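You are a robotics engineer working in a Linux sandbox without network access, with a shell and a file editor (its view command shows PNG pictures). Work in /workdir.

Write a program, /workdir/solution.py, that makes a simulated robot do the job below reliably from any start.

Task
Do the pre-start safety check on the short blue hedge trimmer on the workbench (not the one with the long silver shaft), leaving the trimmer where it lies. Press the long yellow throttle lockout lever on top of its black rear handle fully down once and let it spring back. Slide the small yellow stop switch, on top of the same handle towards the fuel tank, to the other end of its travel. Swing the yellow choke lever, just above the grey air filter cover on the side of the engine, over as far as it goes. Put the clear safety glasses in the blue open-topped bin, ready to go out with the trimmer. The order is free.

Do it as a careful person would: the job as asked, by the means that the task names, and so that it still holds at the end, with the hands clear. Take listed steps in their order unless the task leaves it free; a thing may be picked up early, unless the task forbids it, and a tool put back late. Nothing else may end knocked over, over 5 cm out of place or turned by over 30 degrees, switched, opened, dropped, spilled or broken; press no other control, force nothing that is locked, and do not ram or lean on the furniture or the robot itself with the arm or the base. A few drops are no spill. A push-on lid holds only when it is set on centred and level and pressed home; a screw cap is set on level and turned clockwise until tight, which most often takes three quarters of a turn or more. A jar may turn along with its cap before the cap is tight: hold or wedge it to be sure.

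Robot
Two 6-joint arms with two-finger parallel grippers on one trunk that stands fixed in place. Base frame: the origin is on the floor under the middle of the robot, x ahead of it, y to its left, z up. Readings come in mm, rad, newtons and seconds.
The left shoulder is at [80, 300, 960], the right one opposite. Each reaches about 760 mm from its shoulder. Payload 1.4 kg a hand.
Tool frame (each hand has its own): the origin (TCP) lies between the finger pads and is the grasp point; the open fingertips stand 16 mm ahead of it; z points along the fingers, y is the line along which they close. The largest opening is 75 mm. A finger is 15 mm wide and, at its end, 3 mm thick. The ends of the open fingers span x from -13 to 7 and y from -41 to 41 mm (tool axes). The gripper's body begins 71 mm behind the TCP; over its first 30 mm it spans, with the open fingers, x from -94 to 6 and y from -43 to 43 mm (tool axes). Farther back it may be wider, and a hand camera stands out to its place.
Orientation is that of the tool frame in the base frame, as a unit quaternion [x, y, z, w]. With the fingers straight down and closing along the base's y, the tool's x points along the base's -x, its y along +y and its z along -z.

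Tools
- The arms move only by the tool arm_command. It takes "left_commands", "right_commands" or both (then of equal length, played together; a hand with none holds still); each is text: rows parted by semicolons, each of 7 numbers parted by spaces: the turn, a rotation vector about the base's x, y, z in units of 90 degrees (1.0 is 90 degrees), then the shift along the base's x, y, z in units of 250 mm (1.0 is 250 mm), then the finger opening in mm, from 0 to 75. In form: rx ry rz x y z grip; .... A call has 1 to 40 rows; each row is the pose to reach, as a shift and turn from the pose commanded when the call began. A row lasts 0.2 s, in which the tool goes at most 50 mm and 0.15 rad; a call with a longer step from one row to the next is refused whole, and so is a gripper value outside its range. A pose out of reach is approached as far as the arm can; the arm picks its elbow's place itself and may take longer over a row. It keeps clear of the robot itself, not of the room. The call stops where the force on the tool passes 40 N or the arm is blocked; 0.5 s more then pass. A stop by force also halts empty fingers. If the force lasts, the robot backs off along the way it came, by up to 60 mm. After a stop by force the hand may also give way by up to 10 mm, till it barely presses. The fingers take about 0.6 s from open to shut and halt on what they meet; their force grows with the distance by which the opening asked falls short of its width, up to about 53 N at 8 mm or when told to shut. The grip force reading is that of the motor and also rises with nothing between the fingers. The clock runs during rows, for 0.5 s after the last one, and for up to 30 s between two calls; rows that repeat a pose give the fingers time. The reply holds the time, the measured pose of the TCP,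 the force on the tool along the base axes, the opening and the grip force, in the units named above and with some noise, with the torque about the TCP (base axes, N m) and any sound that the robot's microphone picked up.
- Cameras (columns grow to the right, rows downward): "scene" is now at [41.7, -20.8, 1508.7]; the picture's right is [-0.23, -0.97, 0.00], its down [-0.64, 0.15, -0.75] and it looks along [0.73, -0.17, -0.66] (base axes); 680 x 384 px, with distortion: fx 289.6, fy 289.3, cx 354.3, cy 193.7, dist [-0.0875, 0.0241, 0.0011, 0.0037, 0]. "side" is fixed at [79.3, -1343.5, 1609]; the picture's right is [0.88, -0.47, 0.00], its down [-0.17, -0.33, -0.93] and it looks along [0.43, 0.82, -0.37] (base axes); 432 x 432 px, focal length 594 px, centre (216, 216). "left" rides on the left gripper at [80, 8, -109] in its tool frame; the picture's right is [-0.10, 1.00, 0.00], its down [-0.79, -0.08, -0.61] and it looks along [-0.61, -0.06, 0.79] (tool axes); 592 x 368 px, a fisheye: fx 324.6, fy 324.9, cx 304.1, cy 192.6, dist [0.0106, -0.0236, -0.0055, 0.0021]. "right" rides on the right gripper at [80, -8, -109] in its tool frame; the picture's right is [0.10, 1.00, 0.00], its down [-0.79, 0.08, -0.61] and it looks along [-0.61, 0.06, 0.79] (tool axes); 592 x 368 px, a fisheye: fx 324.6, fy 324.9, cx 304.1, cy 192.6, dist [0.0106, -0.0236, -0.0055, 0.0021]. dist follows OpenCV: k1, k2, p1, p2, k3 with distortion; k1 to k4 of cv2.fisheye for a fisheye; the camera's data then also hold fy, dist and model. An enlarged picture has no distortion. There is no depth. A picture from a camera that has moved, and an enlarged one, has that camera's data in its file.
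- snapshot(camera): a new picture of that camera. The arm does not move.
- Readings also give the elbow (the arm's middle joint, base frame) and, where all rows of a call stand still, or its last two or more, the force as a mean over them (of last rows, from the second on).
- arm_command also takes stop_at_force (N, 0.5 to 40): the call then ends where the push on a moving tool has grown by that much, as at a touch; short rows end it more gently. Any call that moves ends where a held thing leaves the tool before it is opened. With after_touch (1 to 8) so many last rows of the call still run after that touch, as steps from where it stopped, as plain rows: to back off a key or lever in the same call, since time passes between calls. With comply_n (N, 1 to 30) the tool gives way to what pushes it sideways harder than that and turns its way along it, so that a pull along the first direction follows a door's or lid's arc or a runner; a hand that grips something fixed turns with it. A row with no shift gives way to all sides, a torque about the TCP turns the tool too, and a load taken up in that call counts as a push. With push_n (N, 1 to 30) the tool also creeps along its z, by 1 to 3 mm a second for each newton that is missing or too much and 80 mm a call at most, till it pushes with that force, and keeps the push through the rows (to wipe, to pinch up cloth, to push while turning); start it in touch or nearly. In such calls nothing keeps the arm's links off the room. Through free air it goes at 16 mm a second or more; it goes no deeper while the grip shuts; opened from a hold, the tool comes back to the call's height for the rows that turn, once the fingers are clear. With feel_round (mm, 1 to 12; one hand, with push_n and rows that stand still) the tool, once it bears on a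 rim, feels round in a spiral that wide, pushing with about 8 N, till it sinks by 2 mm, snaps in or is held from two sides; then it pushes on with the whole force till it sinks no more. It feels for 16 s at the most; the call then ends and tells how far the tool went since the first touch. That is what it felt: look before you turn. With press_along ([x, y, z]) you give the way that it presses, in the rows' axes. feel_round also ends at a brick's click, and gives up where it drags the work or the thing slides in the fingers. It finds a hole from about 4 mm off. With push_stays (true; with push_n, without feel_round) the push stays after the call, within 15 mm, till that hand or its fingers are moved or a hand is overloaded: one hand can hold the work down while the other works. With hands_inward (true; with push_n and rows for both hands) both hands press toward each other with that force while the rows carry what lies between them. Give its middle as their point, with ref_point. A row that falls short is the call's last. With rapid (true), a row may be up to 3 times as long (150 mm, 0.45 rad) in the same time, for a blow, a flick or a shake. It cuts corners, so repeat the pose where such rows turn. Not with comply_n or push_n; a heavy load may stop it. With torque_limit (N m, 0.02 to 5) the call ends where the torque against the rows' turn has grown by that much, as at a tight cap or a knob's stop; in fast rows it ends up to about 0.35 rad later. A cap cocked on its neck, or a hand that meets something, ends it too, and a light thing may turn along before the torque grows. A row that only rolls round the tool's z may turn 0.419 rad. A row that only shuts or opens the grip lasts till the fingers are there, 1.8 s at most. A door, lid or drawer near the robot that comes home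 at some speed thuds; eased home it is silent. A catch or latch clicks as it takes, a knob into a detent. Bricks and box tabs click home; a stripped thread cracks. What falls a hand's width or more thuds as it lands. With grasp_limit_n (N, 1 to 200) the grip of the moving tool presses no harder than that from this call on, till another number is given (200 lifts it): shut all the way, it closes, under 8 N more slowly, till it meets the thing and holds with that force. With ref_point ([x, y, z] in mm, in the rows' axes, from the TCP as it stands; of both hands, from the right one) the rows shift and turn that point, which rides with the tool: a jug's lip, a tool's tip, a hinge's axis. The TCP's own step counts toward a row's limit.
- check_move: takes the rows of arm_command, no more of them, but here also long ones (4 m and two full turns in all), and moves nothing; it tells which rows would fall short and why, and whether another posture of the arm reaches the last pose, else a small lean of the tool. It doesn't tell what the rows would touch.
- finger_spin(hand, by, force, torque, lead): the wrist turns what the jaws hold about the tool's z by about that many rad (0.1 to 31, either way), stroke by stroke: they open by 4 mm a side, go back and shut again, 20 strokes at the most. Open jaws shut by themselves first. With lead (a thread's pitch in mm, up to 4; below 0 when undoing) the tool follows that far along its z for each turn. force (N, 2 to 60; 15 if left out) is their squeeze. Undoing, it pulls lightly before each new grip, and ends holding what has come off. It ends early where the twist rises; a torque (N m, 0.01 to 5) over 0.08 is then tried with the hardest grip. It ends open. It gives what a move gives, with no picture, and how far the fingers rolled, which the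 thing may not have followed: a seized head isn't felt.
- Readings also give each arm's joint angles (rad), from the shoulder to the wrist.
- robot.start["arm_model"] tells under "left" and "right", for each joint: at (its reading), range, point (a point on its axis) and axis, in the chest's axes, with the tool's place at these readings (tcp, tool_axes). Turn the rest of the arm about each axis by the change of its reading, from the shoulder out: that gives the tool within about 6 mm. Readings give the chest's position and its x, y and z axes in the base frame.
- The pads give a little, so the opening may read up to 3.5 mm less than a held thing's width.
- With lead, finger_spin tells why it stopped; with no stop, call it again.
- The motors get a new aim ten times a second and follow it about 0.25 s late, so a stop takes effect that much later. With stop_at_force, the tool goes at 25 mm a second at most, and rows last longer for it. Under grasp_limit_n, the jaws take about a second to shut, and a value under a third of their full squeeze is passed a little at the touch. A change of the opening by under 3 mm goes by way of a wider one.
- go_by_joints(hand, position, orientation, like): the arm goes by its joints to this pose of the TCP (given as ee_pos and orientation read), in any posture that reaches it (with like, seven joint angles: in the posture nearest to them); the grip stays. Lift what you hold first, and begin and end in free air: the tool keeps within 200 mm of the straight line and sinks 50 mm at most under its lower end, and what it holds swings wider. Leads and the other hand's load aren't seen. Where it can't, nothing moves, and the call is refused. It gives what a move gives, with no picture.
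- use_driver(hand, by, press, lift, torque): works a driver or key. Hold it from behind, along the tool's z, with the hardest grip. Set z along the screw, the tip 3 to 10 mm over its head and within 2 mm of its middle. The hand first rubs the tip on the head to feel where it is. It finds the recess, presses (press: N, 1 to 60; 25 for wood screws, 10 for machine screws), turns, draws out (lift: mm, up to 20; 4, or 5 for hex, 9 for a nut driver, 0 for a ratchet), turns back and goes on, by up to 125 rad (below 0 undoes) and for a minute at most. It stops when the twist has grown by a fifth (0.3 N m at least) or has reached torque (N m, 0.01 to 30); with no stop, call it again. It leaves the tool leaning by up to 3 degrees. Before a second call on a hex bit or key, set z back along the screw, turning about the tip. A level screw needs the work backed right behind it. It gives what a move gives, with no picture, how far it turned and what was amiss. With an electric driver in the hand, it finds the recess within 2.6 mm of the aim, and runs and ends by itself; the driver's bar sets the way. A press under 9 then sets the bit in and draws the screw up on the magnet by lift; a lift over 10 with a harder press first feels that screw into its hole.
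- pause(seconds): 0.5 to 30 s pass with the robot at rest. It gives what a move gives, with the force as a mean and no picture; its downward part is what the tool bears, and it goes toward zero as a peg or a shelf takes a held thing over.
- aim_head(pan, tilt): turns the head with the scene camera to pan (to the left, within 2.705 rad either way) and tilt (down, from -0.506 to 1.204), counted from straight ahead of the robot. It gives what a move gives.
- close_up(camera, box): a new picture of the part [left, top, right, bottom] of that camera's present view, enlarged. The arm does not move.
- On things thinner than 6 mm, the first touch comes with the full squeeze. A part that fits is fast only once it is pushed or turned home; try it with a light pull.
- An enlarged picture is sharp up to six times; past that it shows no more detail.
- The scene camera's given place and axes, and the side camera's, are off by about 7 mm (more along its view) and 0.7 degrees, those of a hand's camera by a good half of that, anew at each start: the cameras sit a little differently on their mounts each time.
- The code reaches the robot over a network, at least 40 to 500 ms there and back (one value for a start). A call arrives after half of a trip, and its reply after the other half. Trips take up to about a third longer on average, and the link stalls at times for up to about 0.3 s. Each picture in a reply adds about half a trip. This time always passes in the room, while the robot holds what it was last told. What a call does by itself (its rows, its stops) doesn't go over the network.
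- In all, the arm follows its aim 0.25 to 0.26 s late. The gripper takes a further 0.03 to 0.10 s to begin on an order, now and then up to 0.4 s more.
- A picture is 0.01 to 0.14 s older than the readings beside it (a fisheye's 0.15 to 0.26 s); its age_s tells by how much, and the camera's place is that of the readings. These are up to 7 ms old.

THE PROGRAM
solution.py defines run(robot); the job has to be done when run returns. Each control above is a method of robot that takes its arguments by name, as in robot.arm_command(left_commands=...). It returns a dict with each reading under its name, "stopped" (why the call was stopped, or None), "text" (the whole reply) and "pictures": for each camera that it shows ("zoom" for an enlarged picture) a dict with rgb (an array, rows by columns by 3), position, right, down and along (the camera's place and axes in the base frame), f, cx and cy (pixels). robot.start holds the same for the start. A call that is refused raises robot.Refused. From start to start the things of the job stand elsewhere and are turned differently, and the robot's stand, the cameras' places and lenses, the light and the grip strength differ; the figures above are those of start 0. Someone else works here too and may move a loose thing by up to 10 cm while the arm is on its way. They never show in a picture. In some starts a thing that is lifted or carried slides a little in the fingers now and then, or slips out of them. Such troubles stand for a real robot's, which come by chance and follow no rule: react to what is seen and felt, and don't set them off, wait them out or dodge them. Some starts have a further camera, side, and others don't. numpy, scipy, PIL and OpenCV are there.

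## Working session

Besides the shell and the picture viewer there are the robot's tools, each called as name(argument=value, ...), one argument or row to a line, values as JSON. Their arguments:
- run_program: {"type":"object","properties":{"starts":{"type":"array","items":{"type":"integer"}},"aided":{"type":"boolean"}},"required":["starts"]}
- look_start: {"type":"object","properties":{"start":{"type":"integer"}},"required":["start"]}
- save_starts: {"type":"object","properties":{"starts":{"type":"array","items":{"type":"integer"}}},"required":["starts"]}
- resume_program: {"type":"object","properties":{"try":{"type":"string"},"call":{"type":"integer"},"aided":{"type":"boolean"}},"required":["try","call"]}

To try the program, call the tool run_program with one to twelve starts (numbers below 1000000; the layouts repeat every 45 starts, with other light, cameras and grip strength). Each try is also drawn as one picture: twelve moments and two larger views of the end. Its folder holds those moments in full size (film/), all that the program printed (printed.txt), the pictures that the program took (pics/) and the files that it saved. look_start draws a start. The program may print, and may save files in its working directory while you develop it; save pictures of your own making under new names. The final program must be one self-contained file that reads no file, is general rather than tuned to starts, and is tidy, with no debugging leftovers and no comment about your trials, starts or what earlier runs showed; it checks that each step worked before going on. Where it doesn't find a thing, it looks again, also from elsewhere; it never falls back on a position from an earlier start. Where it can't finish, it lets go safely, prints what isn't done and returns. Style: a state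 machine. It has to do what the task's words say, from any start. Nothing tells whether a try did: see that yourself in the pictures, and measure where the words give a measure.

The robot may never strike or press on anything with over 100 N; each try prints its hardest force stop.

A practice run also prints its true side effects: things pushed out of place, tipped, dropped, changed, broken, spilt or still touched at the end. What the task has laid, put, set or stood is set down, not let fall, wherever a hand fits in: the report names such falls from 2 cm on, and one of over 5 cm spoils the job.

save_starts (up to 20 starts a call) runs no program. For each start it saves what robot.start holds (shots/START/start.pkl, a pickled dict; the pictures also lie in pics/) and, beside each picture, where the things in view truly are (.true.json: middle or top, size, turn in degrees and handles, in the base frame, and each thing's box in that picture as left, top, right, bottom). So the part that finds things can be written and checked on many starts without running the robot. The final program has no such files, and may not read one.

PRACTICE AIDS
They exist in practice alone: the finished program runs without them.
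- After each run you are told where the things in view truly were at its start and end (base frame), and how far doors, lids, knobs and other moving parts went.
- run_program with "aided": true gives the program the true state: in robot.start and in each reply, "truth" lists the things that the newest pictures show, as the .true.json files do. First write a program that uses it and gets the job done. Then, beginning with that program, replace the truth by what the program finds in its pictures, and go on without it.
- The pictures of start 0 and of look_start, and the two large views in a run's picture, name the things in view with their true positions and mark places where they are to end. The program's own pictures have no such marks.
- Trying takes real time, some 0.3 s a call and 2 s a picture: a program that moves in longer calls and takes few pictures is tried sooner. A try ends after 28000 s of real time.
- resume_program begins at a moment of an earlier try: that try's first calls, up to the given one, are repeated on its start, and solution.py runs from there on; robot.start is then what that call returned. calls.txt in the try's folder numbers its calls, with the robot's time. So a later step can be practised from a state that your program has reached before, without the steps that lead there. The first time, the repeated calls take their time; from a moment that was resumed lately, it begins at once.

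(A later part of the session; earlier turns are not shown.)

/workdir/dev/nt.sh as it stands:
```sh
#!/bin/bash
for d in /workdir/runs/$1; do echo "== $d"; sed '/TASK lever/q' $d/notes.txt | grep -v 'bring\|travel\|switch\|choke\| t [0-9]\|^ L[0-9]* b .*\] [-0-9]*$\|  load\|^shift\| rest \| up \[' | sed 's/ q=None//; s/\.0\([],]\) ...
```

run_program(
  starts=[555,558,547,572,578,580,540,541,542,544,545,546],
  aided=true,
)

```text
start 555: the program ran to its end; ended at 171 s after 110 calls; force stops 0; side effects: none; picture: runs/068_start555/film.png
truly, at the start (base frame, mm): short hedge trimmer throttle lockout lever middle [679.0, -438.0, 1046.0], turned to -0.0 degrees (shut 0.0, open 9.0); short hedge trimmer stop switch middle [637.0, -480.0, 1065.0], slid to -0.0 (shut 0.0, open 11.0); short hedge trimmer choke lever middle [444.0, -586.0, 1065.0], turned to 0.0 degrees (shut 0.0, open 45.0); safety glasses middle [300.0, -580.0, 941.0], turned 23.0 degrees; parts bin middle [167.0, -877.0, 982.0], turned 112.0 degrees; safety glasses left temple middle [284.0, -553.0, 947.0], turned to -0.0 degrees (shut 0.0, open 88.0); short hedge trimmer filter cover knob middle [418.0, -552.0, 1023.0], turned to 0.0 degrees (shut 0.0, open 90.0); short hedge trimmer air filter cover middle [429.0, -563.0, 1024.0], turned to 0.0 degrees (shut 0.0, open 100.0); short hedge trimmer primer bulb middle [488.0, -547.0, 995.0], slid to -0.0 (shut 0.0, open 6.0); short hedge trimmer middle [550.0, -570.0, 1024.0], turned -135.0 degrees; short hedge trimmer starter handle middle [524.0, -531.0, 1123.0], slid to -0.0 (shut 0.0, open 450.0); short hedge trimmer spark plug boot middle [414.0, -654.0, 1036.0], turned to -0.0 degrees (shut 0.0, open 38.0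); short hedge trimmer throttle trigger middle [652.0, -465.0, 1012.0], turned to -0.0 degrees (shut 0.0, open 22.0); short hedge trimmer fuel cap middle [580.0, -537.0, 1062.0], turned -135.0 degrees
truly, at the end (base frame, mm): short hedge trimmer throttle lockout lever middle [679.0, -438.0, 1046.0], turned to -0.0 degrees (shut 0.0, open 9.0); short hedge trimmer stop switch middle [629.0, -488.0, 1067.0], slid to 11.0 (shut 0.0, open 11.0); short hedge trimmer choke lever middle [443.0, -575.0, 1065.0], turned to 45.0 degrees (shut 0.0, open 45.0); safety glasses middle [166.0, -903.0, 945.0], turned 23.0 degrees; parts bin middle [167.0, -877.0, 982.0], turned 112.0 degrees; short hedge trimmer filter cover knob middle [418.0, -552.0, 1023.0], turned to 0.0 degrees (shut 0.0, open 90.0); short hedge trimmer air filter cover middle [429.0, -563.0, 1024.0], turned to 0.0 degrees (shut 0.0, open 100.0); short hedge trimmer starter handle middle [524.0, -531.0, 1123.0], slid to -0.0 (shut 0.0, open 450.0); short hedge trimmer primer bulb middle [488.0, -547.0, 995.0], slid to -0.0 (shut 0.0, open 6.0)
truly, parts that move: short hedge trimmer throttle lockout lever turns from 0 (shut) to 9 (open) degrees: -0 at the start, -0 to 9 on the way, -0 at the end; short hedge trimmer stop switch slides from 0 (shut) to 11 (open) mm: -0 at the start, -0 to 11 on the way, 11 at the end; short hedge trimmer choke lever turns from 0 (shut) to 45 (open) degrees: 0 at the start, 0 to 45 on the way, 45 at the end; safety glasses left temple turns from 0 (shut) to 88 (open) degrees: -0 at the start, -0 to 1.9 on the way, 0.3 at the end; short hedge trimmer filter cover knob turns from 0 (shut) to 90 (open) degrees: 0 at the start, 0 to 0 on the way, 0 at the end; short hedge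 trimmer air filter cover turns from 0 (shut) to 100 (open) degrees: 0 at the start, 0 to 0 on the way, 0 at the end; short hedge trimmer primer bulb slides from 0 (shut) to 6 (open) mm: -0 at the start, -0 to -0 on the way, -0 at the end; short hedge trimmer starter handle slides from 0 (shut) to 450 (open) mm: -0 at the start, -0 to -0 on the way, -0 at the end
The whole job is done.

start 558: the program ran to its end; ended at 207 s after 141 calls; force stops 0; side effects: none; picture: runs/068_start558/film.png
truly, at the start (base frame, mm): short hedge trimmer throttle lockout lever middle [627.0, 520.0, 1046.0], turned to -0.0 degrees (shut 0.0, open 9.0); short hedge trimmer stop switch middle [627.0, 461.0, 1065.0], slid to -0.0 (shut 0.0, open 11.0); short hedge trimmer choke lever middle [565.0, 249.0, 1065.0], turned to 0.0 degrees (shut 0.0, open 45.0); safety glasses middle [498.0, 70.0, 941.0], turned -90.0 degrees; parts bin middle [638.0, -194.0, 982.0], turned -146.0 degrees; short hedge trimmer filter cover knob middle [523.0, 255.0, 1023.0], turned to 0.0 degrees (shut 0.0, open 90.0); short hedge trimmer air filter cover middle [538.0, 255.0, 1024.0], turned to 0.0 degrees (shut 0.0, open 100.0); safety glasses left temple middle [529.0, 75.0, 947.0], turned to -0.0 degrees (shut 0.0, open 88.0); safety glasses right temple middle [522.0, 66.0, 947.0], turned to -0.0 degrees (shut 0.0, open 88.0); short hedge trimmer spark plug boot middle [592.0, 180.0, 1036.0], turned to -0.0 degrees (shut 0.0, open 38.0); short hedge trimmer middle [629.0, 336.0, 1024.0], turned -90.0 degrees; short hedge trimmer starter handle middle [582.0, 345.0, 1123.0], slid to -0.0 (shut 0.0, open 450.0); short hedge trimmer fuel cap middle [627.0, 380.0, 1062.0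], turned -90.0 degrees; short hedge trimmer throttle trigger middle [627.0, 482.0, 1012.0], turned to -0.0 degrees (shut 0.0, open 22.0)
truly, at the end (base frame, mm): short hedge trimmer throttle lockout lever middle [627.0, 520.0, 1046.0], turned to -0.0 degrees (shut 0.0, open 9.0); short hedge trimmer stop switch middle [627.0, 450.0, 1067.0], slid to 11.0 (shut 0.0, open 11.0); short hedge trimmer choke lever middle [557.0, 256.0, 1065.0], turned to 45.0 degrees (shut 0.0, open 45.0); safety glasses middle [629.0, -160.0, 945.0], turned 152.0 degrees; parts bin middle [638.0, -194.0, 982.0], turned -146.0 degrees
truly, parts that move: short hedge trimmer throttle lockout lever turns from 0 (shut) to 9 (open) degrees: -0 at the start, -0 to 9 on the way, -0 at the end; short hedge trimmer stop switch slides from 0 (shut) to 11 (open) mm: -0 at the start, -0 to 11 on the way, 11 at the end; short hedge trimmer choke lever turns from 0 (shut) to 45 (open) degrees: 0 at the start, 0 to 45 on the way, 45 at the end; short hedge trimmer filter cover knob turns from 0 (shut) to 90 (open) degrees: 0 at the start, 0 to 0 on the way, 0 at the end; short hedge trimmer air filter cover turns from 0 (shut) to 100 (open) degrees: 0 at the start, 0 to 0 on the way, 0 at the end; safety glasses left temple turns from 0 (shut) to 88 (open) degrees: -0 at the start, -0 to 0.2 on the way, -0 at the end; safety glasses right temple turns from 0 (shut) to 88 (open) degrees: -0 at the start, -0 to 0.1 on the way, -0 at the end; short hedge trimmer spark plug boot turns from 0 (shut) to 38 (open) degrees: -0 at the start, -0 to -0 on the way, -0 at the end
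The whole job is done.

start 547: the program ran to its end; ended at 208 s after 133 calls; force stops 0; side effects: none; picture: runs/068_start547/film.png
truly, at the start (base frame, mm): short hedge trimmer throttle lockout lever middle [740.0, 209.0, 1046.0], turned to -0.0 degrees (shut 0.0, open 9.0); short hedge trimmer stop switch middle [740.0, 150.0, 1065.0], slid to -0.0 (shut 0.0, open 11.0); short hedge trimmer choke lever middle [678.0, -62.0, 1065.0], turned to 0.0 degrees (shut 0.0, open 45.0); safety glasses middle [588.0, -116.0, 941.0], turned 86.0 degrees; parts bin middle [626.0, -400.0, 982.0], turned -49.0 degrees; safety glasses left temple middle [557.0, -118.0, 947.0], turned to -0.0 degrees (shut 0.0, open 88.0); safety glasses right temple middle [564.0, -110.0, 947.0], turned to -0.0 degrees (shut 0.0, open 88.0); short hedge trimmer filter cover knob middle [636.0, -56.0, 1023.0], turned to 0.0 degrees (shut 0.0, open 90.0); short hedge trimmer air filter cover middle [651.0, -56.0, 1024.0], turned to 0.0 degrees (shut 0.0, open 100.0); short hedge trimmer spark plug boot middle [705.0, -131.0, 1036.0], turned to -0.0 degrees (shut 0.0, open 38.0); short hedge trimmer throttle trigger middle [740.0, 171.0, 1012.0], turned to -0.0 degrees (shut 0.0, open 22.0); short hedge trimmer primer bulb middle [682.0, -3.0, 995.0], slid to -0.0 (shut 0.0, open 6.0); short hedge trimmer fuel cap middle [740.0, 69.0, 1062.0], turned -90.0 degrees
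truly, at the end (base frame, mm): short hedge trimmer throttle lockout lever middle [740.0, 209.0, 1046.0], turned to -0.0 degrees (shut 0.0, open 9.0); short hedge trimmer stop switch middle [740.0, 139.0, 1067.0], slid to 11.0 (shut 0.0, open 11.0); short hedge trimmer choke lever middle [670.0, -55.0, 1065.0], turned to 45.0 degrees (shut 0.0, open 45.0); safety glasses middle [629.0, -414.0, 945.0], turned 50.0 degrees; parts bin middle [626.0, -400.0, 982.0], turned -49.0 degrees
truly, parts that move: short hedge trimmer throttle lockout lever turns from 0 (shut) to 9 (open) degrees: -0 at the start, -0 to 9 on the way, -0 at the end; short hedge trimmer stop switch slides from 0 (shut) to 11 (open) mm: -0 at the start, -0 to 11 on the way, 11 at the end; short hedge trimmer choke lever turns from 0 (shut) to 45 (open) degrees: 0 at the start, 0 to 45 on the way, 45 at the end; safety glasses left temple turns from 0 (shut) to 88 (open) degrees: -0 at the start, -0 to 0.3 on the way, 0 at the end; safety glasses right temple turns from 0 (shut) to 88 (open) degrees: -0 at the start, -0 to 0.3 on the way, 0 at the end; short hedge trimmer filter cover knob turns from 0 (shut) to 90 (open) degrees: 0 at the start, 0 to 0 on the way, 0 at the end; short hedge trimmer air filter cover turns from 0 (shut) to 100 (open) degrees: 0 at the start, 0 to 0 on the way, 0 at the end; short hedge trimmer spark plug boot turns from 0 (shut) to 38 (open) degrees: -0 at the start, -0 to -0 on the way, -0 at the end
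The whole job is done.

start 572: the program ran to its end; ended at 174 s after 116 calls; force stops 0; side effects: none; picture: runs/068_start572/film.png
truly, at the start (base frame, mm): short hedge trimmer throttle lockout lever middle [690.0, 367.0, 1046.0], turned to -0.0 degrees (shut 0.0, open 9.0); short hedge trimmer stop switch middle [690.0, 308.0, 1065.0], slid to -0.0 (shut 0.0, open 11.0); short hedge trimmer choke lever middle [628.0, 96.0, 1065.0], turned to 0.0 degrees (shut 0.0, open 45.0); safety glasses middle [512.0, -67.0, 941.0], turned 121.0 degrees; parts bin middle [668.0, -340.0, 982.0], turned 61.0 degrees; safety glasses left temple middle [488.0, -87.0, 947.0], turned to 0.0 degrees (shut 0.0, open 88.0); safety glasses right temple middle [490.0, -76.0, 947.0], turned to -0.0 degrees (shut 0.0, open 88.0); short hedge trimmer primer bulb middle [632.0, 155.0, 995.0], slid to -0.0 (shut 0.0, open 6.0); short hedge trimmer filter cover knob middle [586.0, 102.0, 1023.0], turned to 0.0 degrees (shut 0.0, open 90.0); short hedge trimmer air filter cover middle [601.0, 102.0, 1024.0], turned to 0.0 degrees (shut 0.0, open 100.0); short hedge trimmer throttle trigger middle [690.0, 329.0, 1012.0], turned to -0.0 degrees (shut 0.0, open 22.0); short hedge trimmer fuel cap middle [690.0, 227.0, 1062.0], turned -90.0 degrees; short hedge trimmer starter handle middle [645.0, 192.0, 1123.0], slid to -0.0 (shut 0.0, open 450.0); short hedge trimmer middle [692.0, 183.0, 1024.0], turned -90.0 degrees; short hedge trimmer spark plug boot middle [655.0, 27.0, 1036.0], turned to -0.0 degrees (shut 0.0, open 38.0)
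truly, at the end (base frame, mm): short hedge trimmer throttle lockout lever middle [690.0, 367.0, 1046.0], turned to -0.0 degrees (shut 0.0, open 9.0); short hedge trimmer stop switch middle [690.0, 297.0, 1067.0], slid to 11.0 (shut 0.0, open 11.0); short hedge trimmer choke lever middle [620.0, 103.0, 1065.0], turned to 45.0 degrees (shut 0.0, open 45.0); safety glasses middle [667.0, -339.0, 945.0], turned 127.0 degrees; parts bin middle [668.0, -340.0, 982.0], turned 61.0 degrees
truly, parts that move: short hedge trimmer throttle lockout lever turns from 0 (shut) to 9 (open) degrees: -0 at the start, -0 to 9 on the way, -0 at the end; short hedge trimmer stop switch slides from 0 (shut) to 11 (open) mm: -0 at the start, -0 to 11 on the way, 11 at the end; short hedge trimmer choke lever turns from 0 (shut) to 45 (open) degrees: 0 at the start, 0 to 45 on the way, 45 at the end; safety glasses left temple turns from 0 (shut) to 88 (open) degrees: 0 at the start, 0 to 0.1 on the way, -0 at the end; safety glasses right temple turns from 0 (shut) to 88 (open) degrees: -0 at the start, -0 to 0.4 on the way, -0 at the end; short hedge trimmer primer bulb slides from 0 (shut) to 6 (open) mm: -0 at the start, -0 to -0 on the way, -0 at the end; short hedge trimmer filter cover knob turns from 0 (shut) to 90 (open) degrees: 0 at the start, 0 to 0 on the way, 0 at the end; short hedge trimmer air filter cover turns from 0 (shut) to 100 (open) degrees: 0 at the start, 0 to 0 on the way, 0 at the end
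The whole job is done.

start 578: the program ran to its end; ended at 270 s after 167 calls; force stops 0; side effects: none; picture: runs/068_start578/film.png
truly, at the start (base frame, mm): short hedge trimmer throttle lockout lever middle [525.0, 320.0, 1046.0], turned to -0.0 degrees (shut 0.0, open 9.0); short hedge trimmer stop switch middle [525.0, 261.0, 1065.0], slid to -0.0 (shut 0.0, open 11.0); short hedge trimmer choke lever middle [463.0, 49.0, 1065.0], turned to 0.0 degrees (shut 0.0, open 45.0); safety glasses middle [435.0, -178.0, 941.0], turned -5.0 degrees; parts bin middle [535.0, -354.0, 982.0], turned 88.0 degrees; short hedge trimmer throttle trigger middle [525.0, 282.0, 1012.0], turned to -0.0 degrees (shut 0.0, open 22.0); short hedge trimmer starter handle middle [480.0, 145.0, 1123.0], slid to -0.0 (shut 0.0, open 450.0); short hedge trimmer fuel cap middle [525.0, 180.0, 1062.0], turned -90.0 degrees; short hedge trimmer filter cover knob middle [421.0, 55.0, 1023.0], turned to 0.0 degrees (shut 0.0, open 90.0); short hedge trimmer air filter cover middle [436.0, 55.0, 1024.0], turned to 0.0 degrees (shut 0.0, open 100.0); short hedge trimmer middle [527.0, 136.0, 1024.0], turned -90.0 degrees; short hedge trimmer spark plug boot middle [490.0, -20.0, 1036.0], turned to -0.0 degrees (shut 0.0, open 38.0); safety glasses right temple middle [441.0, -154.0, 947.0], turned to -0.0 degrees (shut 0.0, open 88.0); safety glasses left temple middle [433.0, -147.0, 947.0], turned to -0.0 degrees (shut 0.0, open 88.0)
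truly, at the end (base frame, mm): short hedge trimmer throttle lockout lever middle [525.0, 320.0, 1046.0], turned to -0.0 degrees (shut 0.0, open 9.0); short hedge trimmer stop switch middle [525.0, 250.0, 1067.0], slid to 11.0 (shut 0.0, open 11.0); short hedge trimmer choke lever middle [455.0, 56.0, 1065.0], turned to 45.0 degrees (shut 0.0, open 45.0); safety glasses middle [565.0, -349.0, 945.0], turned 0.0 degrees; parts bin middle [535.0, -354.0, 982.0], turned 88.0 degrees
truly, parts that move: short hedge trimmer throttle lockout lever turns from 0 (shut) to 9 (open) degrees: -0 at the start, -0 to 9 on the way, -0 at the end; short hedge trimmer stop switch slides from 0 (shut) to 11 (open) mm: -0 at the start, -0 to 11 on the way, 11 at the end; short hedge trimmer choke lever turns from 0 (shut) to 45 (open) degrees: 0 at the start, 0 to 45 on the way, 45 at the end; short hedge trimmer throttle trigger turns from 0 (shut) to 22 (open) degrees: -0 at the start, -0 to -0 on the way, -0 at the end; short hedge trimmer starter handle slides from 0 (shut) to 450 (open) mm: -0 at the start, -0 to -0 on the way, -0 at the end; short hedge trimmer filter cover knob turns from 0 (shut) to 90 (open) degrees: 0 at the start, 0 to 0 on the way, 0 at the end; short hedge trimmer air filter cover turns from 0 (shut) to 100 (open) degrees: 0 at the start, 0 to 0 on the way, 0 at the end; short hedge trimmer spark plug boot turns from 0 (shut) to 38 (open) degrees: -0 at the start, -0 to -0 on the way, -0 at the end
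Trouble: the glasses could not be recognised from the hand.
The whole job is done.

start 580: the program ran to its end; ended at 220 s after 112 calls; force stops 0; side effects: none; picture: runs/068_start580/film.png
truly, at the start (base frame, mm): short hedge trimmer throttle lockout lever middle [590.0, 358.0, 1046.0], turned to -0.0 degrees (shut 0.0, open 9.0); short hedge trimmer stop switch middle [590.0, 299.0, 1065.0], slid to -0.0 (shut 0.0, open 11.0); short hedge trimmer choke lever middle [528.0, 87.0, 1065.0], turned to 0.0 degrees (shut 0.0, open 45.0); safety glasses middle [564.0, -145.0, 941.0], turned -179.0 degrees; parts bin middle [579.0, -320.0, 982.0], turned -60.0 degrees; safety glasses right temple middle [560.0, -169.0, 947.0], turned to -0.0 degrees (shut 0.0, open 88.0); safety glasses left temple middle [569.0, -176.0, 947.0], turned to -0.0 degrees (shut 0.0, open 88.0); short hedge trimmer primer bulb middle [532.0, 146.0, 995.0], slid to -0.0 (shut 0.0, open 6.0); short hedge trimmer filter cover knob middle [486.0, 93.0, 1023.0], turned to 0.0 degrees (shut 0.0, open 90.0); short hedge trimmer throttle trigger middle [590.0, 320.0, 1012.0], turned to -0.0 degrees (shut 0.0, open 22.0); short hedge trimmer air filter cover middle [501.0, 93.0, 1024.0], turned to 0.0 degrees (shut 0.0, open 100.0); short hedge trimmer fuel cap middle [590.0, 218.0, 1062.0], turned -90.0 degrees; short hedge trimmer starter handle middle [545.0, 183.0, 1123.0], slid to -0.0 (shut 0.0, open 450.0); short hedge trimmer middle [592.0, 174.0, 1024.0], turned -90.0 degrees; short hedge trimmer spark plug boot middle [555.0, 18.0, 1036.0], turned to -0.0 degrees (shut 0.0, open 38.0)
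truly, at the end (base frame, mm): short hedge trimmer throttle lockout lever middle [590.0, 358.0, 1046.0], turned to -0.0 degrees (shut 0.0, open 9.0); short hedge trimmer stop switch middle [590.0, 288.0, 1067.0], slid to 11.0 (shut 0.0, open 11.0); short hedge trimmer choke lever middle [520.0, 94.0, 1065.0], turned to 45.0 degrees (shut 0.0, open 45.0); safety glasses middle [578.0, -325.0, 945.0], turned -157.0 degrees; parts bin middle [579.0, -320.0, 982.0], turned -60.0 degrees
truly, parts that move: short hedge trimmer throttle lockout lever turns from 0 (shut) to 9 (open) degrees: -0 at the start, -0 to 9 on the way, -0 at the end; short hedge trimmer stop switch slides from 0 (shut) to 11 (open) mm: -0 at the start, -0 to 11 on the way, 11 at the end; short hedge trimmer choke lever turns from 0 (shut) to 45 (open) degrees: 0 at the start, 0 to 45 on the way, 45 at the end; safety glasses right temple turns from 0 (shut) to 88 (open) degrees: -0 at the start, -0 to 2.2 on the way, 0.6 at the end; safety glasses left temple turns from 0 (shut) to 88 (open) degrees: -0 at the start, -0 to 2.3 on the way, 0 at the end; short hedge trimmer primer bulb slides from 0 (shut) to 6 (open) mm: -0 at the start, -0 to -0 on the way, -0 at the end; short hedge trimmer filter cover knob turns from 0 (shut) to 90 (open) degrees: 0 at the start, 0 to 0 on the way, 0 at the end; short hedge trimmer throttle trigger turns from 0 (shut) to 22 (open) degrees: -0 at the start, -0 to -0 on the way, -0 at the end
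The whole job is done.

start 540: the program ran to its end; ended at 187 s after 109 calls; force stops 0; side effects: none; picture: runs/068_start540/film.png
truly, at the start (base frame, mm): short hedge trimmer throttle lockout lever middle [690.0, 194.0, 1046.0], turned to -0.0 degrees (shut 0.0, open 9.0); short hedge trimmer stop switch middle [690.0, 135.0, 1065.0], slid to -0.0 (shut 0.0, open 11.0); short hedge trimmer choke lever middle [628.0, -77.0, 1065.0], turned to 0.0 degrees (shut 0.0, open 45.0); safety glasses middle [502.0, -185.0, 941.0], turned 76.0 degrees; parts bin middle [656.0, -563.0, 982.0], turned -96.0 degrees; safety glasses left temple middle [471.0, -181.0, 947.0], turned to -0.0 degrees (shut 0.0, open 88.0); safety glasses right temple middle [480.0, -175.0, 947.0], turned to 0.0 degrees (shut 0.0, open 88.0); short hedge trimmer throttle trigger middle [690.0, 156.0, 1012.0], turned to -0.0 degrees (shut 0.0, open 22.0); short hedge trimmer filter cover knob middle [586.0, -71.0, 1023.0], turned to 0.0 degrees (shut 0.0, open 90.0); short hedge trimmer air filter cover middle [601.0, -71.0, 1024.0], turned to 0.0 degrees (shut 0.0, open 100.0); short hedge trimmer spark plug boot middle [655.0, -146.0, 1036.0], turned to -0.0 degrees (shut 0.0, open 38.0); short hedge trimmer primer bulb middle [632.0, -18.0, 995.0], slid to -0.0 (shut 0.0, open 6.0); short hedge trimmer fuel cap middle [690.0, 54.0, 1062.0], turned -90.0 degrees; short hedge trimmer starter handle middle [645.0, 19.0, 1123.0], slid to -0.0 (shut 0.0, open 450.0)
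truly, at the end (base frame, mm): short hedge trimmer throttle lockout lever middle [690.0, 194.0, 1046.0], turned to -0.0 degrees (shut 0.0, open 9.0); short hedge trimmer stop switch middle [690.0, 124.0, 1067.0], slid to 11.0 (shut 0.0, open 11.0); short hedge trimmer choke lever middle [620.0, -70.0, 1065.0], turned to 45.0 degrees (shut 0.0, open 45.0); safety glasses middle [644.0, -575.0, 945.0], turned -7.0 degrees; parts bin middle [656.0, -563.0, 982.0], turned -96.0 degrees
truly, parts that move: short hedge trimmer throttle lockout lever turns from 0 (shut) to 9 (open) degrees: -0 at the start, -0 to 9 on the way, -0 at the end; short hedge trimmer stop switch slides from 0 (shut) to 11 (open) mm: -0 at the start, -0 to 11 on the way, 11 at the end; short hedge trimmer choke lever turns from 0 (shut) to 45 (open) degrees: 0 at the start, 0 to 45 on the way, 45 at the end; safety glasses left temple turns from 0 (shut) to 88 (open) degrees: -0 at the start, -0 to 0.4 on the way, 0.3 at the end; safety glasses right temple turns from 0 (shut) to 88 (open) degrees: 0 at the start, 0 to 0.2 on the way, -0 at the end; short hedge trimmer throttle trigger turns from 0 (shut) to 22 (open) degrees: -0 at the start, -0 to -0 on the way, -0 at the end; short hedge trimmer filter cover knob turns from 0 (shut) to 90 (open) degrees: 0 at the start, 0 to 0 on the way, 0 at the end; short hedge trimmer air filter cover turns from 0 (shut) to 100 (open) degrees: 0 at the start, 0 to 0 on the way, 0 at the end
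The whole job is done.

start 541: the program ran to its end; ended at 186 s after 111 calls; force stops 0; side effects: none; picture: runs/068_start541/film.png
truly, at the start (base frame, mm): short hedge trimmer throttle lockout lever middle [690.0, 280.0, 1046.0], turned to -0.0 degrees (shut 0.0, open 9.0); short hedge trimmer choke lever middle [628.0, 9.0, 1065.0], turned to 0.0 degrees (shut 0.0, open 45.0); safety glasses middle [547.0, -215.0, 941.0], turned -177.0 degrees; parts bin middle [610.0, -404.0, 982.0], turned 38.0 degrees; safety glasses right temple middle [544.0, -239.0, 947.0], turned to -0.0 degrees (shut 0.0, open 88.0); safety glasses left temple middle [553.0, -246.0, 947.0], turned to -0.0 degrees (shut 0.0, open 88.0); short hedge trimmer throttle trigger middle [690.0, 242.0, 1012.0], turned to -0.0 degrees (shut 0.0, open 22.0); short hedge trimmer primer bulb middle [632.0, 68.0, 995.0], slid to -0.0 (shut 0.0, open 6.0); short hedge trimmer filter cover knob middle [586.0, 15.0, 1023.0], turned to 0.0 degrees (shut 0.0, open 90.0); short hedge trimmer air filter cover middle [601.0, 15.0, 1024.0], turned to 0.0 degrees (shut 0.0, open 100.0); short hedge trimmer fuel cap middle [690.0, 140.0, 1062.0], turned -90.0 degrees; short hedge trimmer starter handle middle [645.0, 105.0, 1123.0], slid to -0.0 (shut 0.0, open 450.0); short hedge trimmer middle [692.0, 96.0, 1024.0], turned -90.0 degrees
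truly, at the end (base frame, mm): short hedge trimmer throttle lockout lever middle [690.0, 280.0, 1046.0], turned to -0.0 degrees (shut 0.0, open 9.0); short hedge trimmer stop switch middle [690.0, 210.0, 1067.0], slid to 11.0 (shut 0.0, open 11.0); short hedge trimmer choke lever middle [620.0, 16.0, 1065.0], turned to 45.0 degrees (shut 0.0, open 45.0); safety glasses middle [597.0, -394.0, 945.0], turned 133.0 degrees; parts bin middle [610.0, -404.0, 982.0], turned 38.0 degrees
truly, parts that move: short hedge trimmer throttle lockout lever turns from 0 (shut) to 9 (open) degrees: -0 at the start, -0 to 9 on the way, -0 at the end; short hedge trimmer choke lever turns from 0 (shut) to 45 (open) degrees: 0 at the start, 0 to 45 on the way, 45 at the end; safety glasses right temple turns from 0 (shut) to 88 (open) degrees: -0 at the start, -0 to 0.3 on the way, 0.2 at the end; safety glasses left temple turns from 0 (shut) to 88 (open) degrees: -0 at the start, -0 to 0.1 on the way, -0 at the end; short hedge trimmer throttle trigger turns from 0 (shut) to 22 (open) degrees: -0 at the start, -0 to -0 on the way, -0 at the end; short hedge trimmer primer bulb slides from 0 (shut) to 6 (open) mm: -0 at the start, -0 to -0 on the way, -0 at the end; short hedge trimmer filter cover knob turns from 0 (shut) to 90 (open) degrees: 0 at the start, 0 to 0 on the way, 0 at the end; short hedge trimmer air filter cover turns from 0 (shut) to 100 (open) degrees: 0 at the start, 0 to 0 on the way, 0 at the end
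The whole job is done.

start 542: the program ran to its end; ended at 194 s after 117 calls; force stops 0; side effects: none; picture: runs/068_start542/film.png
truly, at the start (base frame, mm): short hedge trimmer throttle lockout lever middle [690.0, 310.0, 1046.0], turned to -0.0 degrees (shut 0.0, open 9.0); short hedge trimmer stop switch middle [690.0, 251.0, 1065.0], slid to -0.0 (shut 0.0, open 11.0); short hedge trimmer choke lever middle [628.0, 39.0, 1065.0], turned to 0.0 degrees (shut 0.0, open 45.0); safety glasses middle [541.0, -123.0, 941.0], turned 93.0 degrees; parts bin middle [599.0, -405.0, 982.0], turned -40.0 degrees; safety glasses left temple middle [510.0, -130.0, 947.0], turned to -0.0 degrees (shut 0.0, open 88.0); safety glasses right temple middle [517.0, -120.0, 947.0], turned to -0.0 degrees (shut 0.0, open 88.0); short hedge trimmer throttle trigger middle [690.0, 272.0, 1012.0], turned to -0.0 degrees (shut 0.0, open 22.0); short hedge trimmer primer bulb middle [632.0, 98.0, 995.0], slid to -0.0 (shut 0.0, open 6.0); short hedge trimmer filter cover knob middle [586.0, 45.0, 1023.0], turned to 0.0 degrees (shut 0.0, open 90.0); short hedge trimmer air filter cover middle [601.0, 45.0, 1024.0], turned to 0.0 degrees (shut 0.0, open 100.0); short hedge trimmer fuel cap middle [690.0, 170.0, 1062.0], turned -90.0 degrees; short hedge trimmer starter handle middle [645.0, 135.0, 1123.0], slid to -0.0 (shut 0.0, open 450.0); short hedge trimmer spark plug boot middle [655.0, -30.0, 1036.0], turned to -0.0 degrees (shut 0.0, open 38.0); short hedge trimmer middle [692.0, 126.0, 1024.0], turned -90.0 degrees
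truly, at the end (base frame, mm): short hedge trimmer throttle lockout lever middle [690.0, 310.0, 1046.0], turned to -0.0 degrees (shut 0.0, open 9.0); short hedge trimmer stop switch middle [690.0, 240.0, 1067.0], slid to 11.0 (shut 0.0, open 11.0); short hedge trimmer choke lever middle [620.0, 46.0, 1065.0], turned to 45.0 degrees (shut 0.0, open 45.0); safety glasses middle [611.0, -406.0, 945.0], turned 59.0 degrees; parts bin middle [599.0, -405.0, 982.0], turned -39.0 degrees
truly, parts that move: short hedge trimmer throttle lockout lever turns from 0 (shut) to 9 (open) degrees: -0 at the start, -0 to 9 on the way, -0 at the end; short hedge trimmer stop switch slides from 0 (shut) to 11 (open) mm: -0 at the start, -0 to 11 on the way, 11 at the end; short hedge trimmer choke lever turns from 0 (shut) to 45 (open) degrees: 0 at the start, 0 to 45 on the way, 45 at the end; safety glasses left temple turns from 0 (shut) to 88 (open) degrees: -0 at the start, -0 to 1.8 on the way, 1.3 at the end; safety glasses right temple turns from 0 (shut) to 88 (open) degrees: -0 at the start, -0 to 1.2 on the way, 0.8 at the end; short hedge trimmer throttle trigger turns from 0 (shut) to 22 (open) degrees: -0 at the start, -0 to -0 on the way, -0 at the end; short hedge trimmer primer bulb slides from 0 (shut) to 6 (open) mm: -0 at the start, -0 to -0 on the way, -0 at the end; short hedge trimmer filter cover knob turns from 0 (shut) to 90 (open) degrees: 0 at the start, 0 to 0 on the way, 0 at the end
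The whole job is done.

start 544: the program ran to its end; ended at 218 s after 118 calls; force stops 0; side effects: none; picture: runs/068_start544/film.png
truly, at the start (base frame, mm): short hedge trimmer throttle lockout lever middle [690.0, 350.0, 1046.0], turned to -0.0 degrees (shut 0.0, open 9.0); short hedge trimmer stop switch middle [690.0, 291.0, 1065.0], slid to -0.0 (shut 0.0, open 11.0); short hedge trimmer choke lever middle [628.0, 79.0, 1065.0], turned to 0.0 degrees (shut 0.0, open 45.0); safety glasses middle [528.0, -68.0, 941.0], turned -103.0 degrees; parts bin middle [614.0, -343.0, 982.0], turned 124.0 degrees; short hedge trimmer primer bulb middle [632.0, 138.0, 995.0], slid to -0.0 (shut 0.0, open 6.0); short hedge trimmer filter cover knob middle [586.0, 85.0, 1023.0], turned to 0.0 degrees (shut 0.0, open 90.0); short hedge trimmer throttle trigger middle [690.0, 312.0, 1012.0], turned to -0.0 degrees (shut 0.0, open 22.0); short hedge trimmer air filter cover middle [601.0, 85.0, 1024.0], turned to 0.0 degrees (shut 0.0, open 100.0); safety glasses right temple middle [550.0, -78.0, 947.0], turned to -0.0 degrees (shut 0.0, open 88.0); safety glasses left temple middle [559.0, -71.0, 947.0], turned to -0.0 degrees (shut 0.0, open 88.0); short hedge trimmer fuel cap middle [690.0, 210.0, 1062.0], turned -90.0 degrees; short hedge trimmer starter handle middle [645.0, 175.0, 1123.0], slid to -0.0 (shut 0.0, open 450.0); short hedge trimmer middle [692.0, 166.0, 1024.0], turned -90.0 degrees; short hedge trimmer spark plug boot middle [655.0, 10.0, 1036.0], turned to -0.0 degrees (shut 0.0, open 38.0)
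truly, at the end (base frame, mm): short hedge trimmer throttle lockout lever middle [690.0, 350.0, 1046.0], turned to -0.0 degrees (shut 0.0, open 9.0); short hedge trimmer stop switch middle [690.0, 280.0, 1067.0], slid to 11.0 (shut 0.0, open 11.0); short hedge trimmer choke lever middle [620.0, 86.0, 1065.0], turned to 45.0 degrees (shut 0.0, open 45.0); safety glasses middle [621.0, -336.0, 945.0], turned -104.0 degrees; parts bin middle [614.0, -343.0, 982.0], turned 124.0 degrees
truly, parts that move: short hedge trimmer throttle lockout lever turns from 0 (shut) to 9 (open) degrees: -0 at the start, -0 to 9 on the way, -0 at the end; short hedge trimmer stop switch slides from 0 (shut) to 11 (open) mm: -0 at the start, -0 to 11 on the way, 11 at the end; short hedge trimmer choke lever turns from 0 (shut) to 45 (open) degrees: 0 at the start, 0 to 45 on the way, 45 at the end; short hedge trimmer primer bulb slides from 0 (shut) to 6 (open) mm: -0 at the start, -0 to -0 on the way, -0 at the end; short hedge trimmer filter cover knob turns from 0 (shut) to 90 (open) degrees: 0 at the start, 0 to 0 on the way, 0 at the end; short hedge trimmer throttle trigger turns from 0 (shut) to 22 (open) degrees: -0 at the start, -0 to -0 on the way, -0 at the end; short hedge trimmer air filter cover turns from 0 (shut) to 100 (open) degrees: 0 at the start, 0 to 0 on the way, 0 at the end; safety glasses right temple turns from 0 (shut) to 88 (open) degrees: -0 at the start, -0 to 0.3 on the way, -0 at the end
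The whole job is done.

start 545: the program ran to its end; ended at 176 s after 111 calls; force stops 0; side effects: none; picture: runs/068_start545/film.png
truly, at the start (base frame, mm): short hedge trimmer throttle lockout lever middle [590.0, 172.0, 1046.0], turned to -0.0 degrees (shut 0.0, open 9.0); short hedge trimmer stop switch middle [590.0, 113.0, 1065.0], slid to -0.0 (shut 0.0, open 11.0); short hedge trimmer choke lever middle [528.0, -99.0, 1065.0], turned to 0.0 degrees (shut 0.0, open 45.0); safety glasses middle [410.0, -226.0, 941.0], turned -67.0 degrees; parts bin middle [545.0, -572.0, 982.0], turned -12.0 degrees; safety glasses right temple middle [433.0, -221.0, 947.0], turned to -0.0 degrees (shut 0.0, open 88.0); safety glasses left temple middle [436.0, -210.0, 947.0], turned to -0.0 degrees (shut 0.0, open 88.0); short hedge trimmer throttle trigger middle [590.0, 134.0, 1012.0], turned to -0.0 degrees (shut 0.0, open 22.0); short hedge trimmer spark plug boot middle [555.0, -168.0, 1036.0], turned to -0.0 degrees (shut 0.0, open 38.0); short hedge trimmer filter cover knob middle [486.0, -93.0, 1023.0], turned to 0.0 degrees (shut 0.0, open 90.0); short hedge trimmer air filter cover middle [501.0, -93.0, 1024.0], turned to 0.0 degrees (shut 0.0, open 100.0); short hedge trimmer primer bulb middle [532.0, -40.0, 995.0], slid to -0.0 (shut 0.0, open 6.0); short hedge trimmer fuel cap middle [590.0, 32.0, 1062.0], turned -90.0 degrees; short hedge trimmer middle [592.0, -12.0, 1024.0], turned -90.0 degrees
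truly, at the end (base frame, mm): short hedge trimmer throttle lockout lever middle [590.0, 172.0, 1046.0], turned to -0.0 degrees (shut 0.0, open 9.0); short hedge trimmer stop switch middle [590.0, 102.0, 1067.0], slid to 11.0 (shut 0.0, open 11.0); short hedge trimmer choke lever middle [520.0, -92.0, 1065.0], turned to 45.0 degrees (shut 0.0, open 45.0); safety glasses middle [548.0, -560.0, 945.0], turned -56.0 degrees; parts bin middle [545.0, -572.0, 982.0], turned -12.0 degrees
truly, parts that move: short hedge trimmer throttle lockout lever turns from 0 (shut) to 9 (open) degrees: -0 at the start, -0 to 9 on the way, -0 at the end; short hedge trimmer stop switch slides from 0 (shut) to 11 (open) mm: -0 at the start, -0 to 11 on the way, 11 at the end; short hedge trimmer choke lever turns from 0 (shut) to 45 (open) degrees: 0 at the start, 0 to 45 on the way, 45 at the end; safety glasses right temple turns from 0 (shut) to 88 (open) degrees: -0 at the start, -0 to -0 on the way, -0 at the end; safety glasses left temple turns from 0 (shut) to 88 (open) degrees: -0 at the start, -0 to -0 on the way, -0 at the end; short hedge trimmer throttle trigger turns from 0 (shut) to 22 (open) degrees: -0 at the start, -0 to -0 on the way, -0 at the end; short hedge trimmer spark plug boot turns from 0 (shut) to 38 (open) degrees: -0 at the start, -0 to -0 on the way, -0 at the end; short hedge trimmer filter cover knob turns from 0 (shut) to 90 (open) degrees: 0 at the start, 0 to 0 on the way, 0 at the end
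The whole job is done.

start 546: the program ran to its end; ended at 227 s after 130 calls; force stops 0; side effects: none; picture: runs/068_start546/film.png
truly, at the start (base frame, mm): short hedge trimmer throttle lockout lever middle [690.0, 327.0, 1046.0], turned to -0.0 degrees (shut 0.0, open 9.0); short hedge trimmer stop switch middle [690.0, 268.0, 1065.0], slid to -0.0 (shut 0.0, open 11.0); short hedge trimmer choke lever middle [628.0, 56.0, 1065.0], turned to 0.0 degrees (shut 0.0, open 45.0); safety glasses middle [515.0, -66.0, 941.0], turned -65.0 degrees; parts bin middle [646.0, -426.0, 982.0], turned 63.0 degrees; safety glasses right temple middle [539.0, -60.0, 947.0], turned to -0.0 degrees (shut 0.0, open 88.0); safety glasses left temple middle [541.0, -49.0, 947.0], turned to -0.0 degrees (shut 0.0, open 88.0); short hedge trimmer throttle trigger middle [690.0, 289.0, 1012.0], turned to -0.0 degrees (shut 0.0, open 22.0); short hedge trimmer primer bulb middle [632.0, 115.0, 995.0], slid to -0.0 (shut 0.0, open 6.0); short hedge trimmer filter cover knob middle [586.0, 62.0, 1023.0], turned to 0.0 degrees (shut 0.0, open 90.0); short hedge trimmer air filter cover middle [601.0, 62.0, 1024.0], turned to 0.0 degrees (shut 0.0, open 100.0); short hedge trimmer fuel cap middle [690.0, 187.0, 1062.0], turned -90.0 degrees; short hedge trimmer starter handle middle [645.0, 152.0, 1123.0], slid to -0.0 (shut 0.0, open 450.0); short hedge trimmer middle [692.0, 143.0, 1024.0], turned -90.0 degrees; short hedge trimmer spark plug boot middle [655.0, -13.0, 1036.0], turned to -0.0 degrees (shut 0.0, open 38.0)
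truly, at the end (base frame, mm): short hedge trimmer throttle lockout lever middle [690.0, 327.0, 1046.0], turned to -0.0 degrees (shut 0.0, open 9.0); short hedge trimmer stop switch middle [690.0, 257.0, 1067.0], slid to 11.0 (shut 0.0, open 11.0); short hedge trimmer choke lever middle [620.0, 63.0, 1065.0], turned to 45.0 degrees (shut 0.0, open 45.0); safety glasses middle [639.0, -404.0, 945.0], turned 170.0 degrees; parts bin middle [646.0, -426.0, 982.0], turned 63.0 degrees
truly, parts that move: short hedge trimmer throttle lockout lever turns from 0 (shut) to 9 (open) degrees: -0 at the start, -0 to 9 on the way, -0 at the end; short hedge trimmer stop switch slides from 0 (shut) to 11 (open) mm: -0 at the start, -0 to 11 on the way, 11 at the end; short hedge trimmer choke lever turns from 0 (shut) to 45 (open) degrees: 0 at the start, 0 to 45 on the way, 45 at the end; safety glasses right temple turns from 0 (shut) to 88 (open) degrees: -0 at the start, -0 to 0.1 on the way, -0 at the end; safety glasses left temple turns from 0 (shut) to 88 (open) degrees: -0 at the start, -0 to 0.3 on the way, -0 at the end; short hedge trimmer throttle trigger turns from 0 (shut) to 22 (open) degrees: -0 at the start, -0 to -0 on the way, -0 at the end; short hedge trimmer primer bulb slides from 0 (shut) to 6 (open) mm: -0 at the start, -0 to -0 on the way, -0 at the end; short hedge trimmer filter cover knob turns from 0 (shut) to 90 (open) degrees: 0 at the start, 0 to 0 on the way, 0 at the end
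Trouble: the glasses could not be recognised from the hand.
The whole job is done.
```

```bash
cd /workdir/dev; ./nt.sh '068_start578' 60; ./nt.sh '068_start546' 50;  ./nt.sh '068_start558' 60; grep -h "^correct" ../runs/068_*/notes.txt | tr '\n' '|'; grep -c "LOST" ../runs/068_*/notes.txt; grep -h "!!\|~~" ../runs/068_*/notes.txt | cut -c1-200
```

```text
== /workdir/runs/068_start578
TASK glasses 1|edge -152.0 0.27|correct right [ 0.3 -0.3 -3.1] [-5. 14. -2.]|pinch False 0 21|direct 9 668 1138 x=-41 dip=64 lean=0 back=-0 -> fall=7 low=2 tilt=9 roll=-6 clear=7 q=[-7 27 73 57 6 3]|plan 0 9 6 x=-41 dip=64 lean=0 back=-0 -> fall=7 low=2 tilt=9 roll=-6 clear=7 q=[-7 27 73 57 6 3]| L5 g 0.73 j=4/1 tip=[-62 -4 89]| L6 g 0.34 LOST j=22/2 tip=[-48 12 33]|TROUBLE the glasses could not be recognised from the hand|TASK glasses 2|edge -152.0 0.25|correct right [-0.2 0.3 -0.2] [-4. 0. -1.]|pinch True 66 8|slide right [-10 0] 4 [ 15. 10. 105. 30. 12. 5.]| L12 g 0.83 j=4/1 tip=[-21 36 76]| L13 g 0.86 j=2/1 tip=[-8 32 44]| L14 g 0.70 j=2/1 tip=[ 4 24 9]|gap 11.1|way out [-42. 36. 0.] 9.0 44.0 8.0 54.0|release [-2.1 -0.9 0.1] 11.0 [-2.4 -1.3 1.2]|[([432 -214 950] 9 18 [922 978])|gap 0.0|TASK glasses 3|edge -152.0 0.27|correct right [ 0.5 -0.3 0.1] [ 4. -2. 3.]|pinch False 4 8|direct 7 837 1127 x=26 dip=73 lean=0 back=0 -> fall=4 low=2 tilt=11 roll=-10 clear=10 q=[-5 53 32 70 1 -19]|plan 0 7 4 x=26 dip=73 lean=10 back=10 -> fall=4 low=2 tilt=11 roll=-10 clear=10 q=[-5 53 32 70 1 -19]| L20 g 0.94 j=3/1 tip=[ 11 -16 92]| L21 g 0.88 j=3/0 tip=[ 19 -15 43]| L22 g 0.94 j=1/1 tip=[ 17 -15 46]| L23 g 0.73 j=1/1 tip=[ 28 -18 19]|gap 5.1|way out [0. 0. 0.] 39.0 39.0 11.0 57.0| L24 g held 0.90/0.90 j=2/5 tip=[ 27 -15 19]| view 586 -1.03 0.97 [ 1. 18. 43. 75. 3. 70.]| L26 b 0.86/0.77/1 j=8/1 tip=[103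 24 261]| L27 g held 0.66/0.62 j=4/4 tip=[ 25 -14 22]|re 1 f2| L28 g held 0.94/0.94 j=2/3 tip=[ 24 -15 21]| L30 b 0.87/0.90/2 j=7/0 tip=[-13 -20 210]|re 1 f2| L31 g held 0.94/0.94 j=1/0 tip=[ 24 -15 20]| L33 b 0.84/0.87/0 j=3/0 tip=[-15 -32 170]|re 1 f2| L34 g held 0.92/0.92 j=1/1 tip=[ 25 -15 21]| L36 b 0.88/0.94/0 j=1/0 tip=[-13 -43 119]|re 2 f2| L37 g held 0.94/0.94 j=1/1 tip=[ 25 -15 21]| L39 b 0.90/0.67/1 j=3/0 tip=[-12 -46 74]|re 3 f4|release [ 2. 2. -7.3] 4.1 [-5. -0.2 0.4]|[([563 -351 953] -2 9 [922 984])|gap 0.0| view 740 -2.0 1.0 [-14. 6. 62. 63. -13. 79.]| L41 b 0.90/0.73/4 j=19/1 tip=[ 42 51 292]| pale 1446 0.86|[([565 -349 945] 0 0 [924 967])|TASK lever 1|
== /workdir/runs/068_start546
TASK glasses 1|edge -216.0 0.27|correct right [ 0.4 0.9 -0.1] [-6. 5. -2.]|pinch False 4 18|direct 32 1503 2000 x=3 dip=72 lean=0 back=-0 -> fall=10 low=3 tilt=18 roll=10 clear=1 q=[-14 54 31 61 -12 1]|plan 0 32 15 x=3 dip=72 lean=20 back=-20 -> fall=10 low=3 tilt=18 roll=10 clear=1 q=[-14 54 31 61 -12 1]| L5 g 0.80 j=9/1 tip=[ 20 -47 81]| L6 g 0.11 LOST j=4/1 tip=[ 6 -24 49]|TROUBLE the glasses could not be recognised from the hand|TASK glasses 2|edge -216.0 0.28|correct right [-0. 0.2 -0.3] [-4. -1. 1.]|pinch False 8 506|direct 35 1339 2000 x=-12 dip=78 lean=0 back=0 -> fall=17 low=-12 tilt=48 roll=6 clear=10 q=[-11 53 32 58 -2 9]|plan 0 35 17 x=-12 dip=78 lean=20 back=-20 -> fall=17 low=-12 tilt=48 roll=6 clear=10 q=[-11 53 32 58 -2 9]| L12 g 0.73 j=7/2 tip=[-10 -44 85]| L13 g 0.60 j=3/2 tip=[ -3 -28 54]| L14 g 0.57 j=3/1 tip=[ -3 -13 20]|gap 6.3|way out [-12. -30. 0.] -4.0 25.0 47.0 99.0| L15 g held 0.74/0.68 j=6/9 tip=[ -6 -20 17]| view 566 -1.44 0.94 [-28. 26. 55. 54. -9. -24.]| L17 b 0.94/0.98/3 j=9/2 tip=[-159 63 155]| L18 g held 0.79/0.79 j=4/2 tip=[ -8 -21 21]|re 18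 f16| L19 g held 0.80/0.78 j=2/7 tip=[ -7 -20 23]| L21 b 0.80/0.86/2 j=8/1 tip=[ 14 64 217]|re 18 f15| L22 g held 0.80/0.80 j=0/1 tip=[ -7 -20 23]| L24 b 0.84/0.92/0 j=2/0 tip=[ 15 53 189]|re 17 f15| L26 b 0.92/0.80/1 j=4/0 tip=[ 16 40 139]|re 17 f15| L28 b 0.95/0.85/1 j=1/1 tip=[25 36 89]|re 17 f15|release [ -0.9 -0.9 -21.9] 5.9 [0.3 1.3 4.7]|[([622 -399 980] 175 49 [912 1049])|gap 0.2| view 684 -1.88 0.88 [-20. 30. 43. 57. -4. 106.]| L30 b 0.95/0.91/4 j=8/2 tip=[-19 18 252]| pale 1696 1.0|[([639 -404 945] 170 0 [924 967])|TASK lever 1|
== /workdir/runs/068_start558
TASK glasses 1|edge -156.0 0.28|correct right [-5.5 2. -3.5] [-36. 8. 4.]|pinch False 8 219|direct 18 376 827 x=-18 dip=49 lean=0 back=0 -> fall=6 low=2 tilt=13 roll=9 clear=13 q=[20 59 32 48 26 39]|plan 0 18 14 x=-18 dip=49 lean=20 back=-20 -> fall=6 low=2 tilt=13 roll=9 clear=13 q=[20 59 32 48 26 39]| L5 g 0.87 j=6/2 tip=[ -3 -31 74]| L6 g 0.85 j=1/0 tip=[-12 -23 48]| L7 g 0.80 j=2/1 tip=[-21 -11 16]|gap 4.3|way out [ 0. -60. 0.] -13.0 28.0 46.0 34.0| L8 g held 0.62/0.62 j=1/3 tip=[-24 -17 17]| view 613 -1.08 0.9 [ 19. 31. 44. 67. 36. -12.]| L10 b 0.98/0.80/2 j=13/1 tip=[115 -22 205]| L11 g held 0.56/0.56 j=4/1 tip=[-21 -19 16]|re 3 f6| L12 g held 0.69/0.69 j=4/1 tip=[-23 -15 16]| L14 b 0.72/0.68/6 j=11/1 tip=[ -6 -34 201]|re 3 f5| L15 g held 0.74/0.74 j=2/1 tip=[-24 -16 17]| L17 b 0.80/0.84/1 j=5/0 tip=[-27 -41 173]|re 3 f4| L18 g held 0.68/0.68 j=2/1 tip=[-25 -15 17]| L20 b 0.88/0.87/1 j=4/0 tip=[-34 -39 117]|re 3 f5| L22 b 0.87/0.77/1 j=5/0 tip=[-34 -36 75]|re 4 f5|release [ 1.8 -0. -16.4] 4.4 [-4.7 -2.4 0.5]|[([625 -155 957] 161 13 [921 994])|gap 0.0| view 792 -1.8 0.8 [15. 26. 44. 60. 9. 93.]| L24 b 0.90/0.76/2 j=12/1 tip=[ 18 -84 271]| pale 1528 1.0|[([629 -160 945] 152 0 [924 967])|TASK lever 1|
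correct right [-1.7  1.3 -4.8] [-1. 16.  0.]|correct left [0.4 2.1 1. ] [ 8. 12.  3.]|correct right [7.  0.8 0. ] [32.  9. -6.]|correct left [-2.6  2.2  1.4] [-4. 12.  4.]|correct right [ 1.3  1.1 -3.6] [ 2.  0. -1.]|correct left [-0.5 -0.5 -1.1] [-1. -5.  1.]|correct right [ 1.  -0.6  4.2] [ 18. -10.  -0.]|correct left [-0.5  1.6  1.4] [10. -4.  3.]|correct right [-1.3 -0.7 -3.9] [1. 4. 0.]|correct right [ 0.4  0.9 -0.1] [-6.  5. -2.]|correct right [-0.   0.2 -0.3] [-4. -1.  1.]|correct left [ 0.5  2.8 -1.7] [-4. 10. -1.]|correct right [-4.2 -1.2  2.2] [-47. -10.   1.]|correct left [1.  1.3 2.3] [-24.   0.  -1.]|correct right [-0.1 -0.   0. ] [-2.  1.  0.]|correct right [ 1.2 -1.1 -0.9] [14. -2. -1.]|correct right [-5.5  2.  -3.5] [-36.   8.   4.]|correct left [ 3.5  0.1 -2.6] [10.  1. -1.]|correct left [ 0.6 -0.2 -0. ] [2. 1. 0.]|correct right [-0.2  1.1 -3. ] [-20.  -7.   0.]|correct left [-0.4  0.  -2.4] [-22. -10.   3.]|correct right [ 0.3 -0.3 -3.1] [-5. 14. -2.]|correct right [-0.2  0.3 -0.2] [-4.  0. -1.]|correct right [ 0.5 -0.3  0.1] [ 4. -2.  3.]|correct left [ 2.7 -0.2  1.6] [-0.  8. -2.]|correct left [ 0.1 -0.  -0.2] [0. 2. 0.]|correct right [ 0.8  1.2 -6.2] [-5.  6.  6.]|correct left [-1.6  1.3 -2.5] [-10.   4.   4.]|../runs/068_start540/notes.txt:1
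../runs/068_start541/notes.txt:0
../runs/068_start542/notes.txt:0
../runs/068_start544/notes.txt:0
../runs/068_start545/notes.txt:2
../runs/068_start546/notes.txt:1
../runs/068_start547/notes.txt:0
../runs/068_start555/notes.txt:0
../runs/068_start558/notes.txt:2
../runs/068_start572/notes.txt:0
../runs/068_start578/notes.txt:1
../runs/068_start580/notes.txt:0
```

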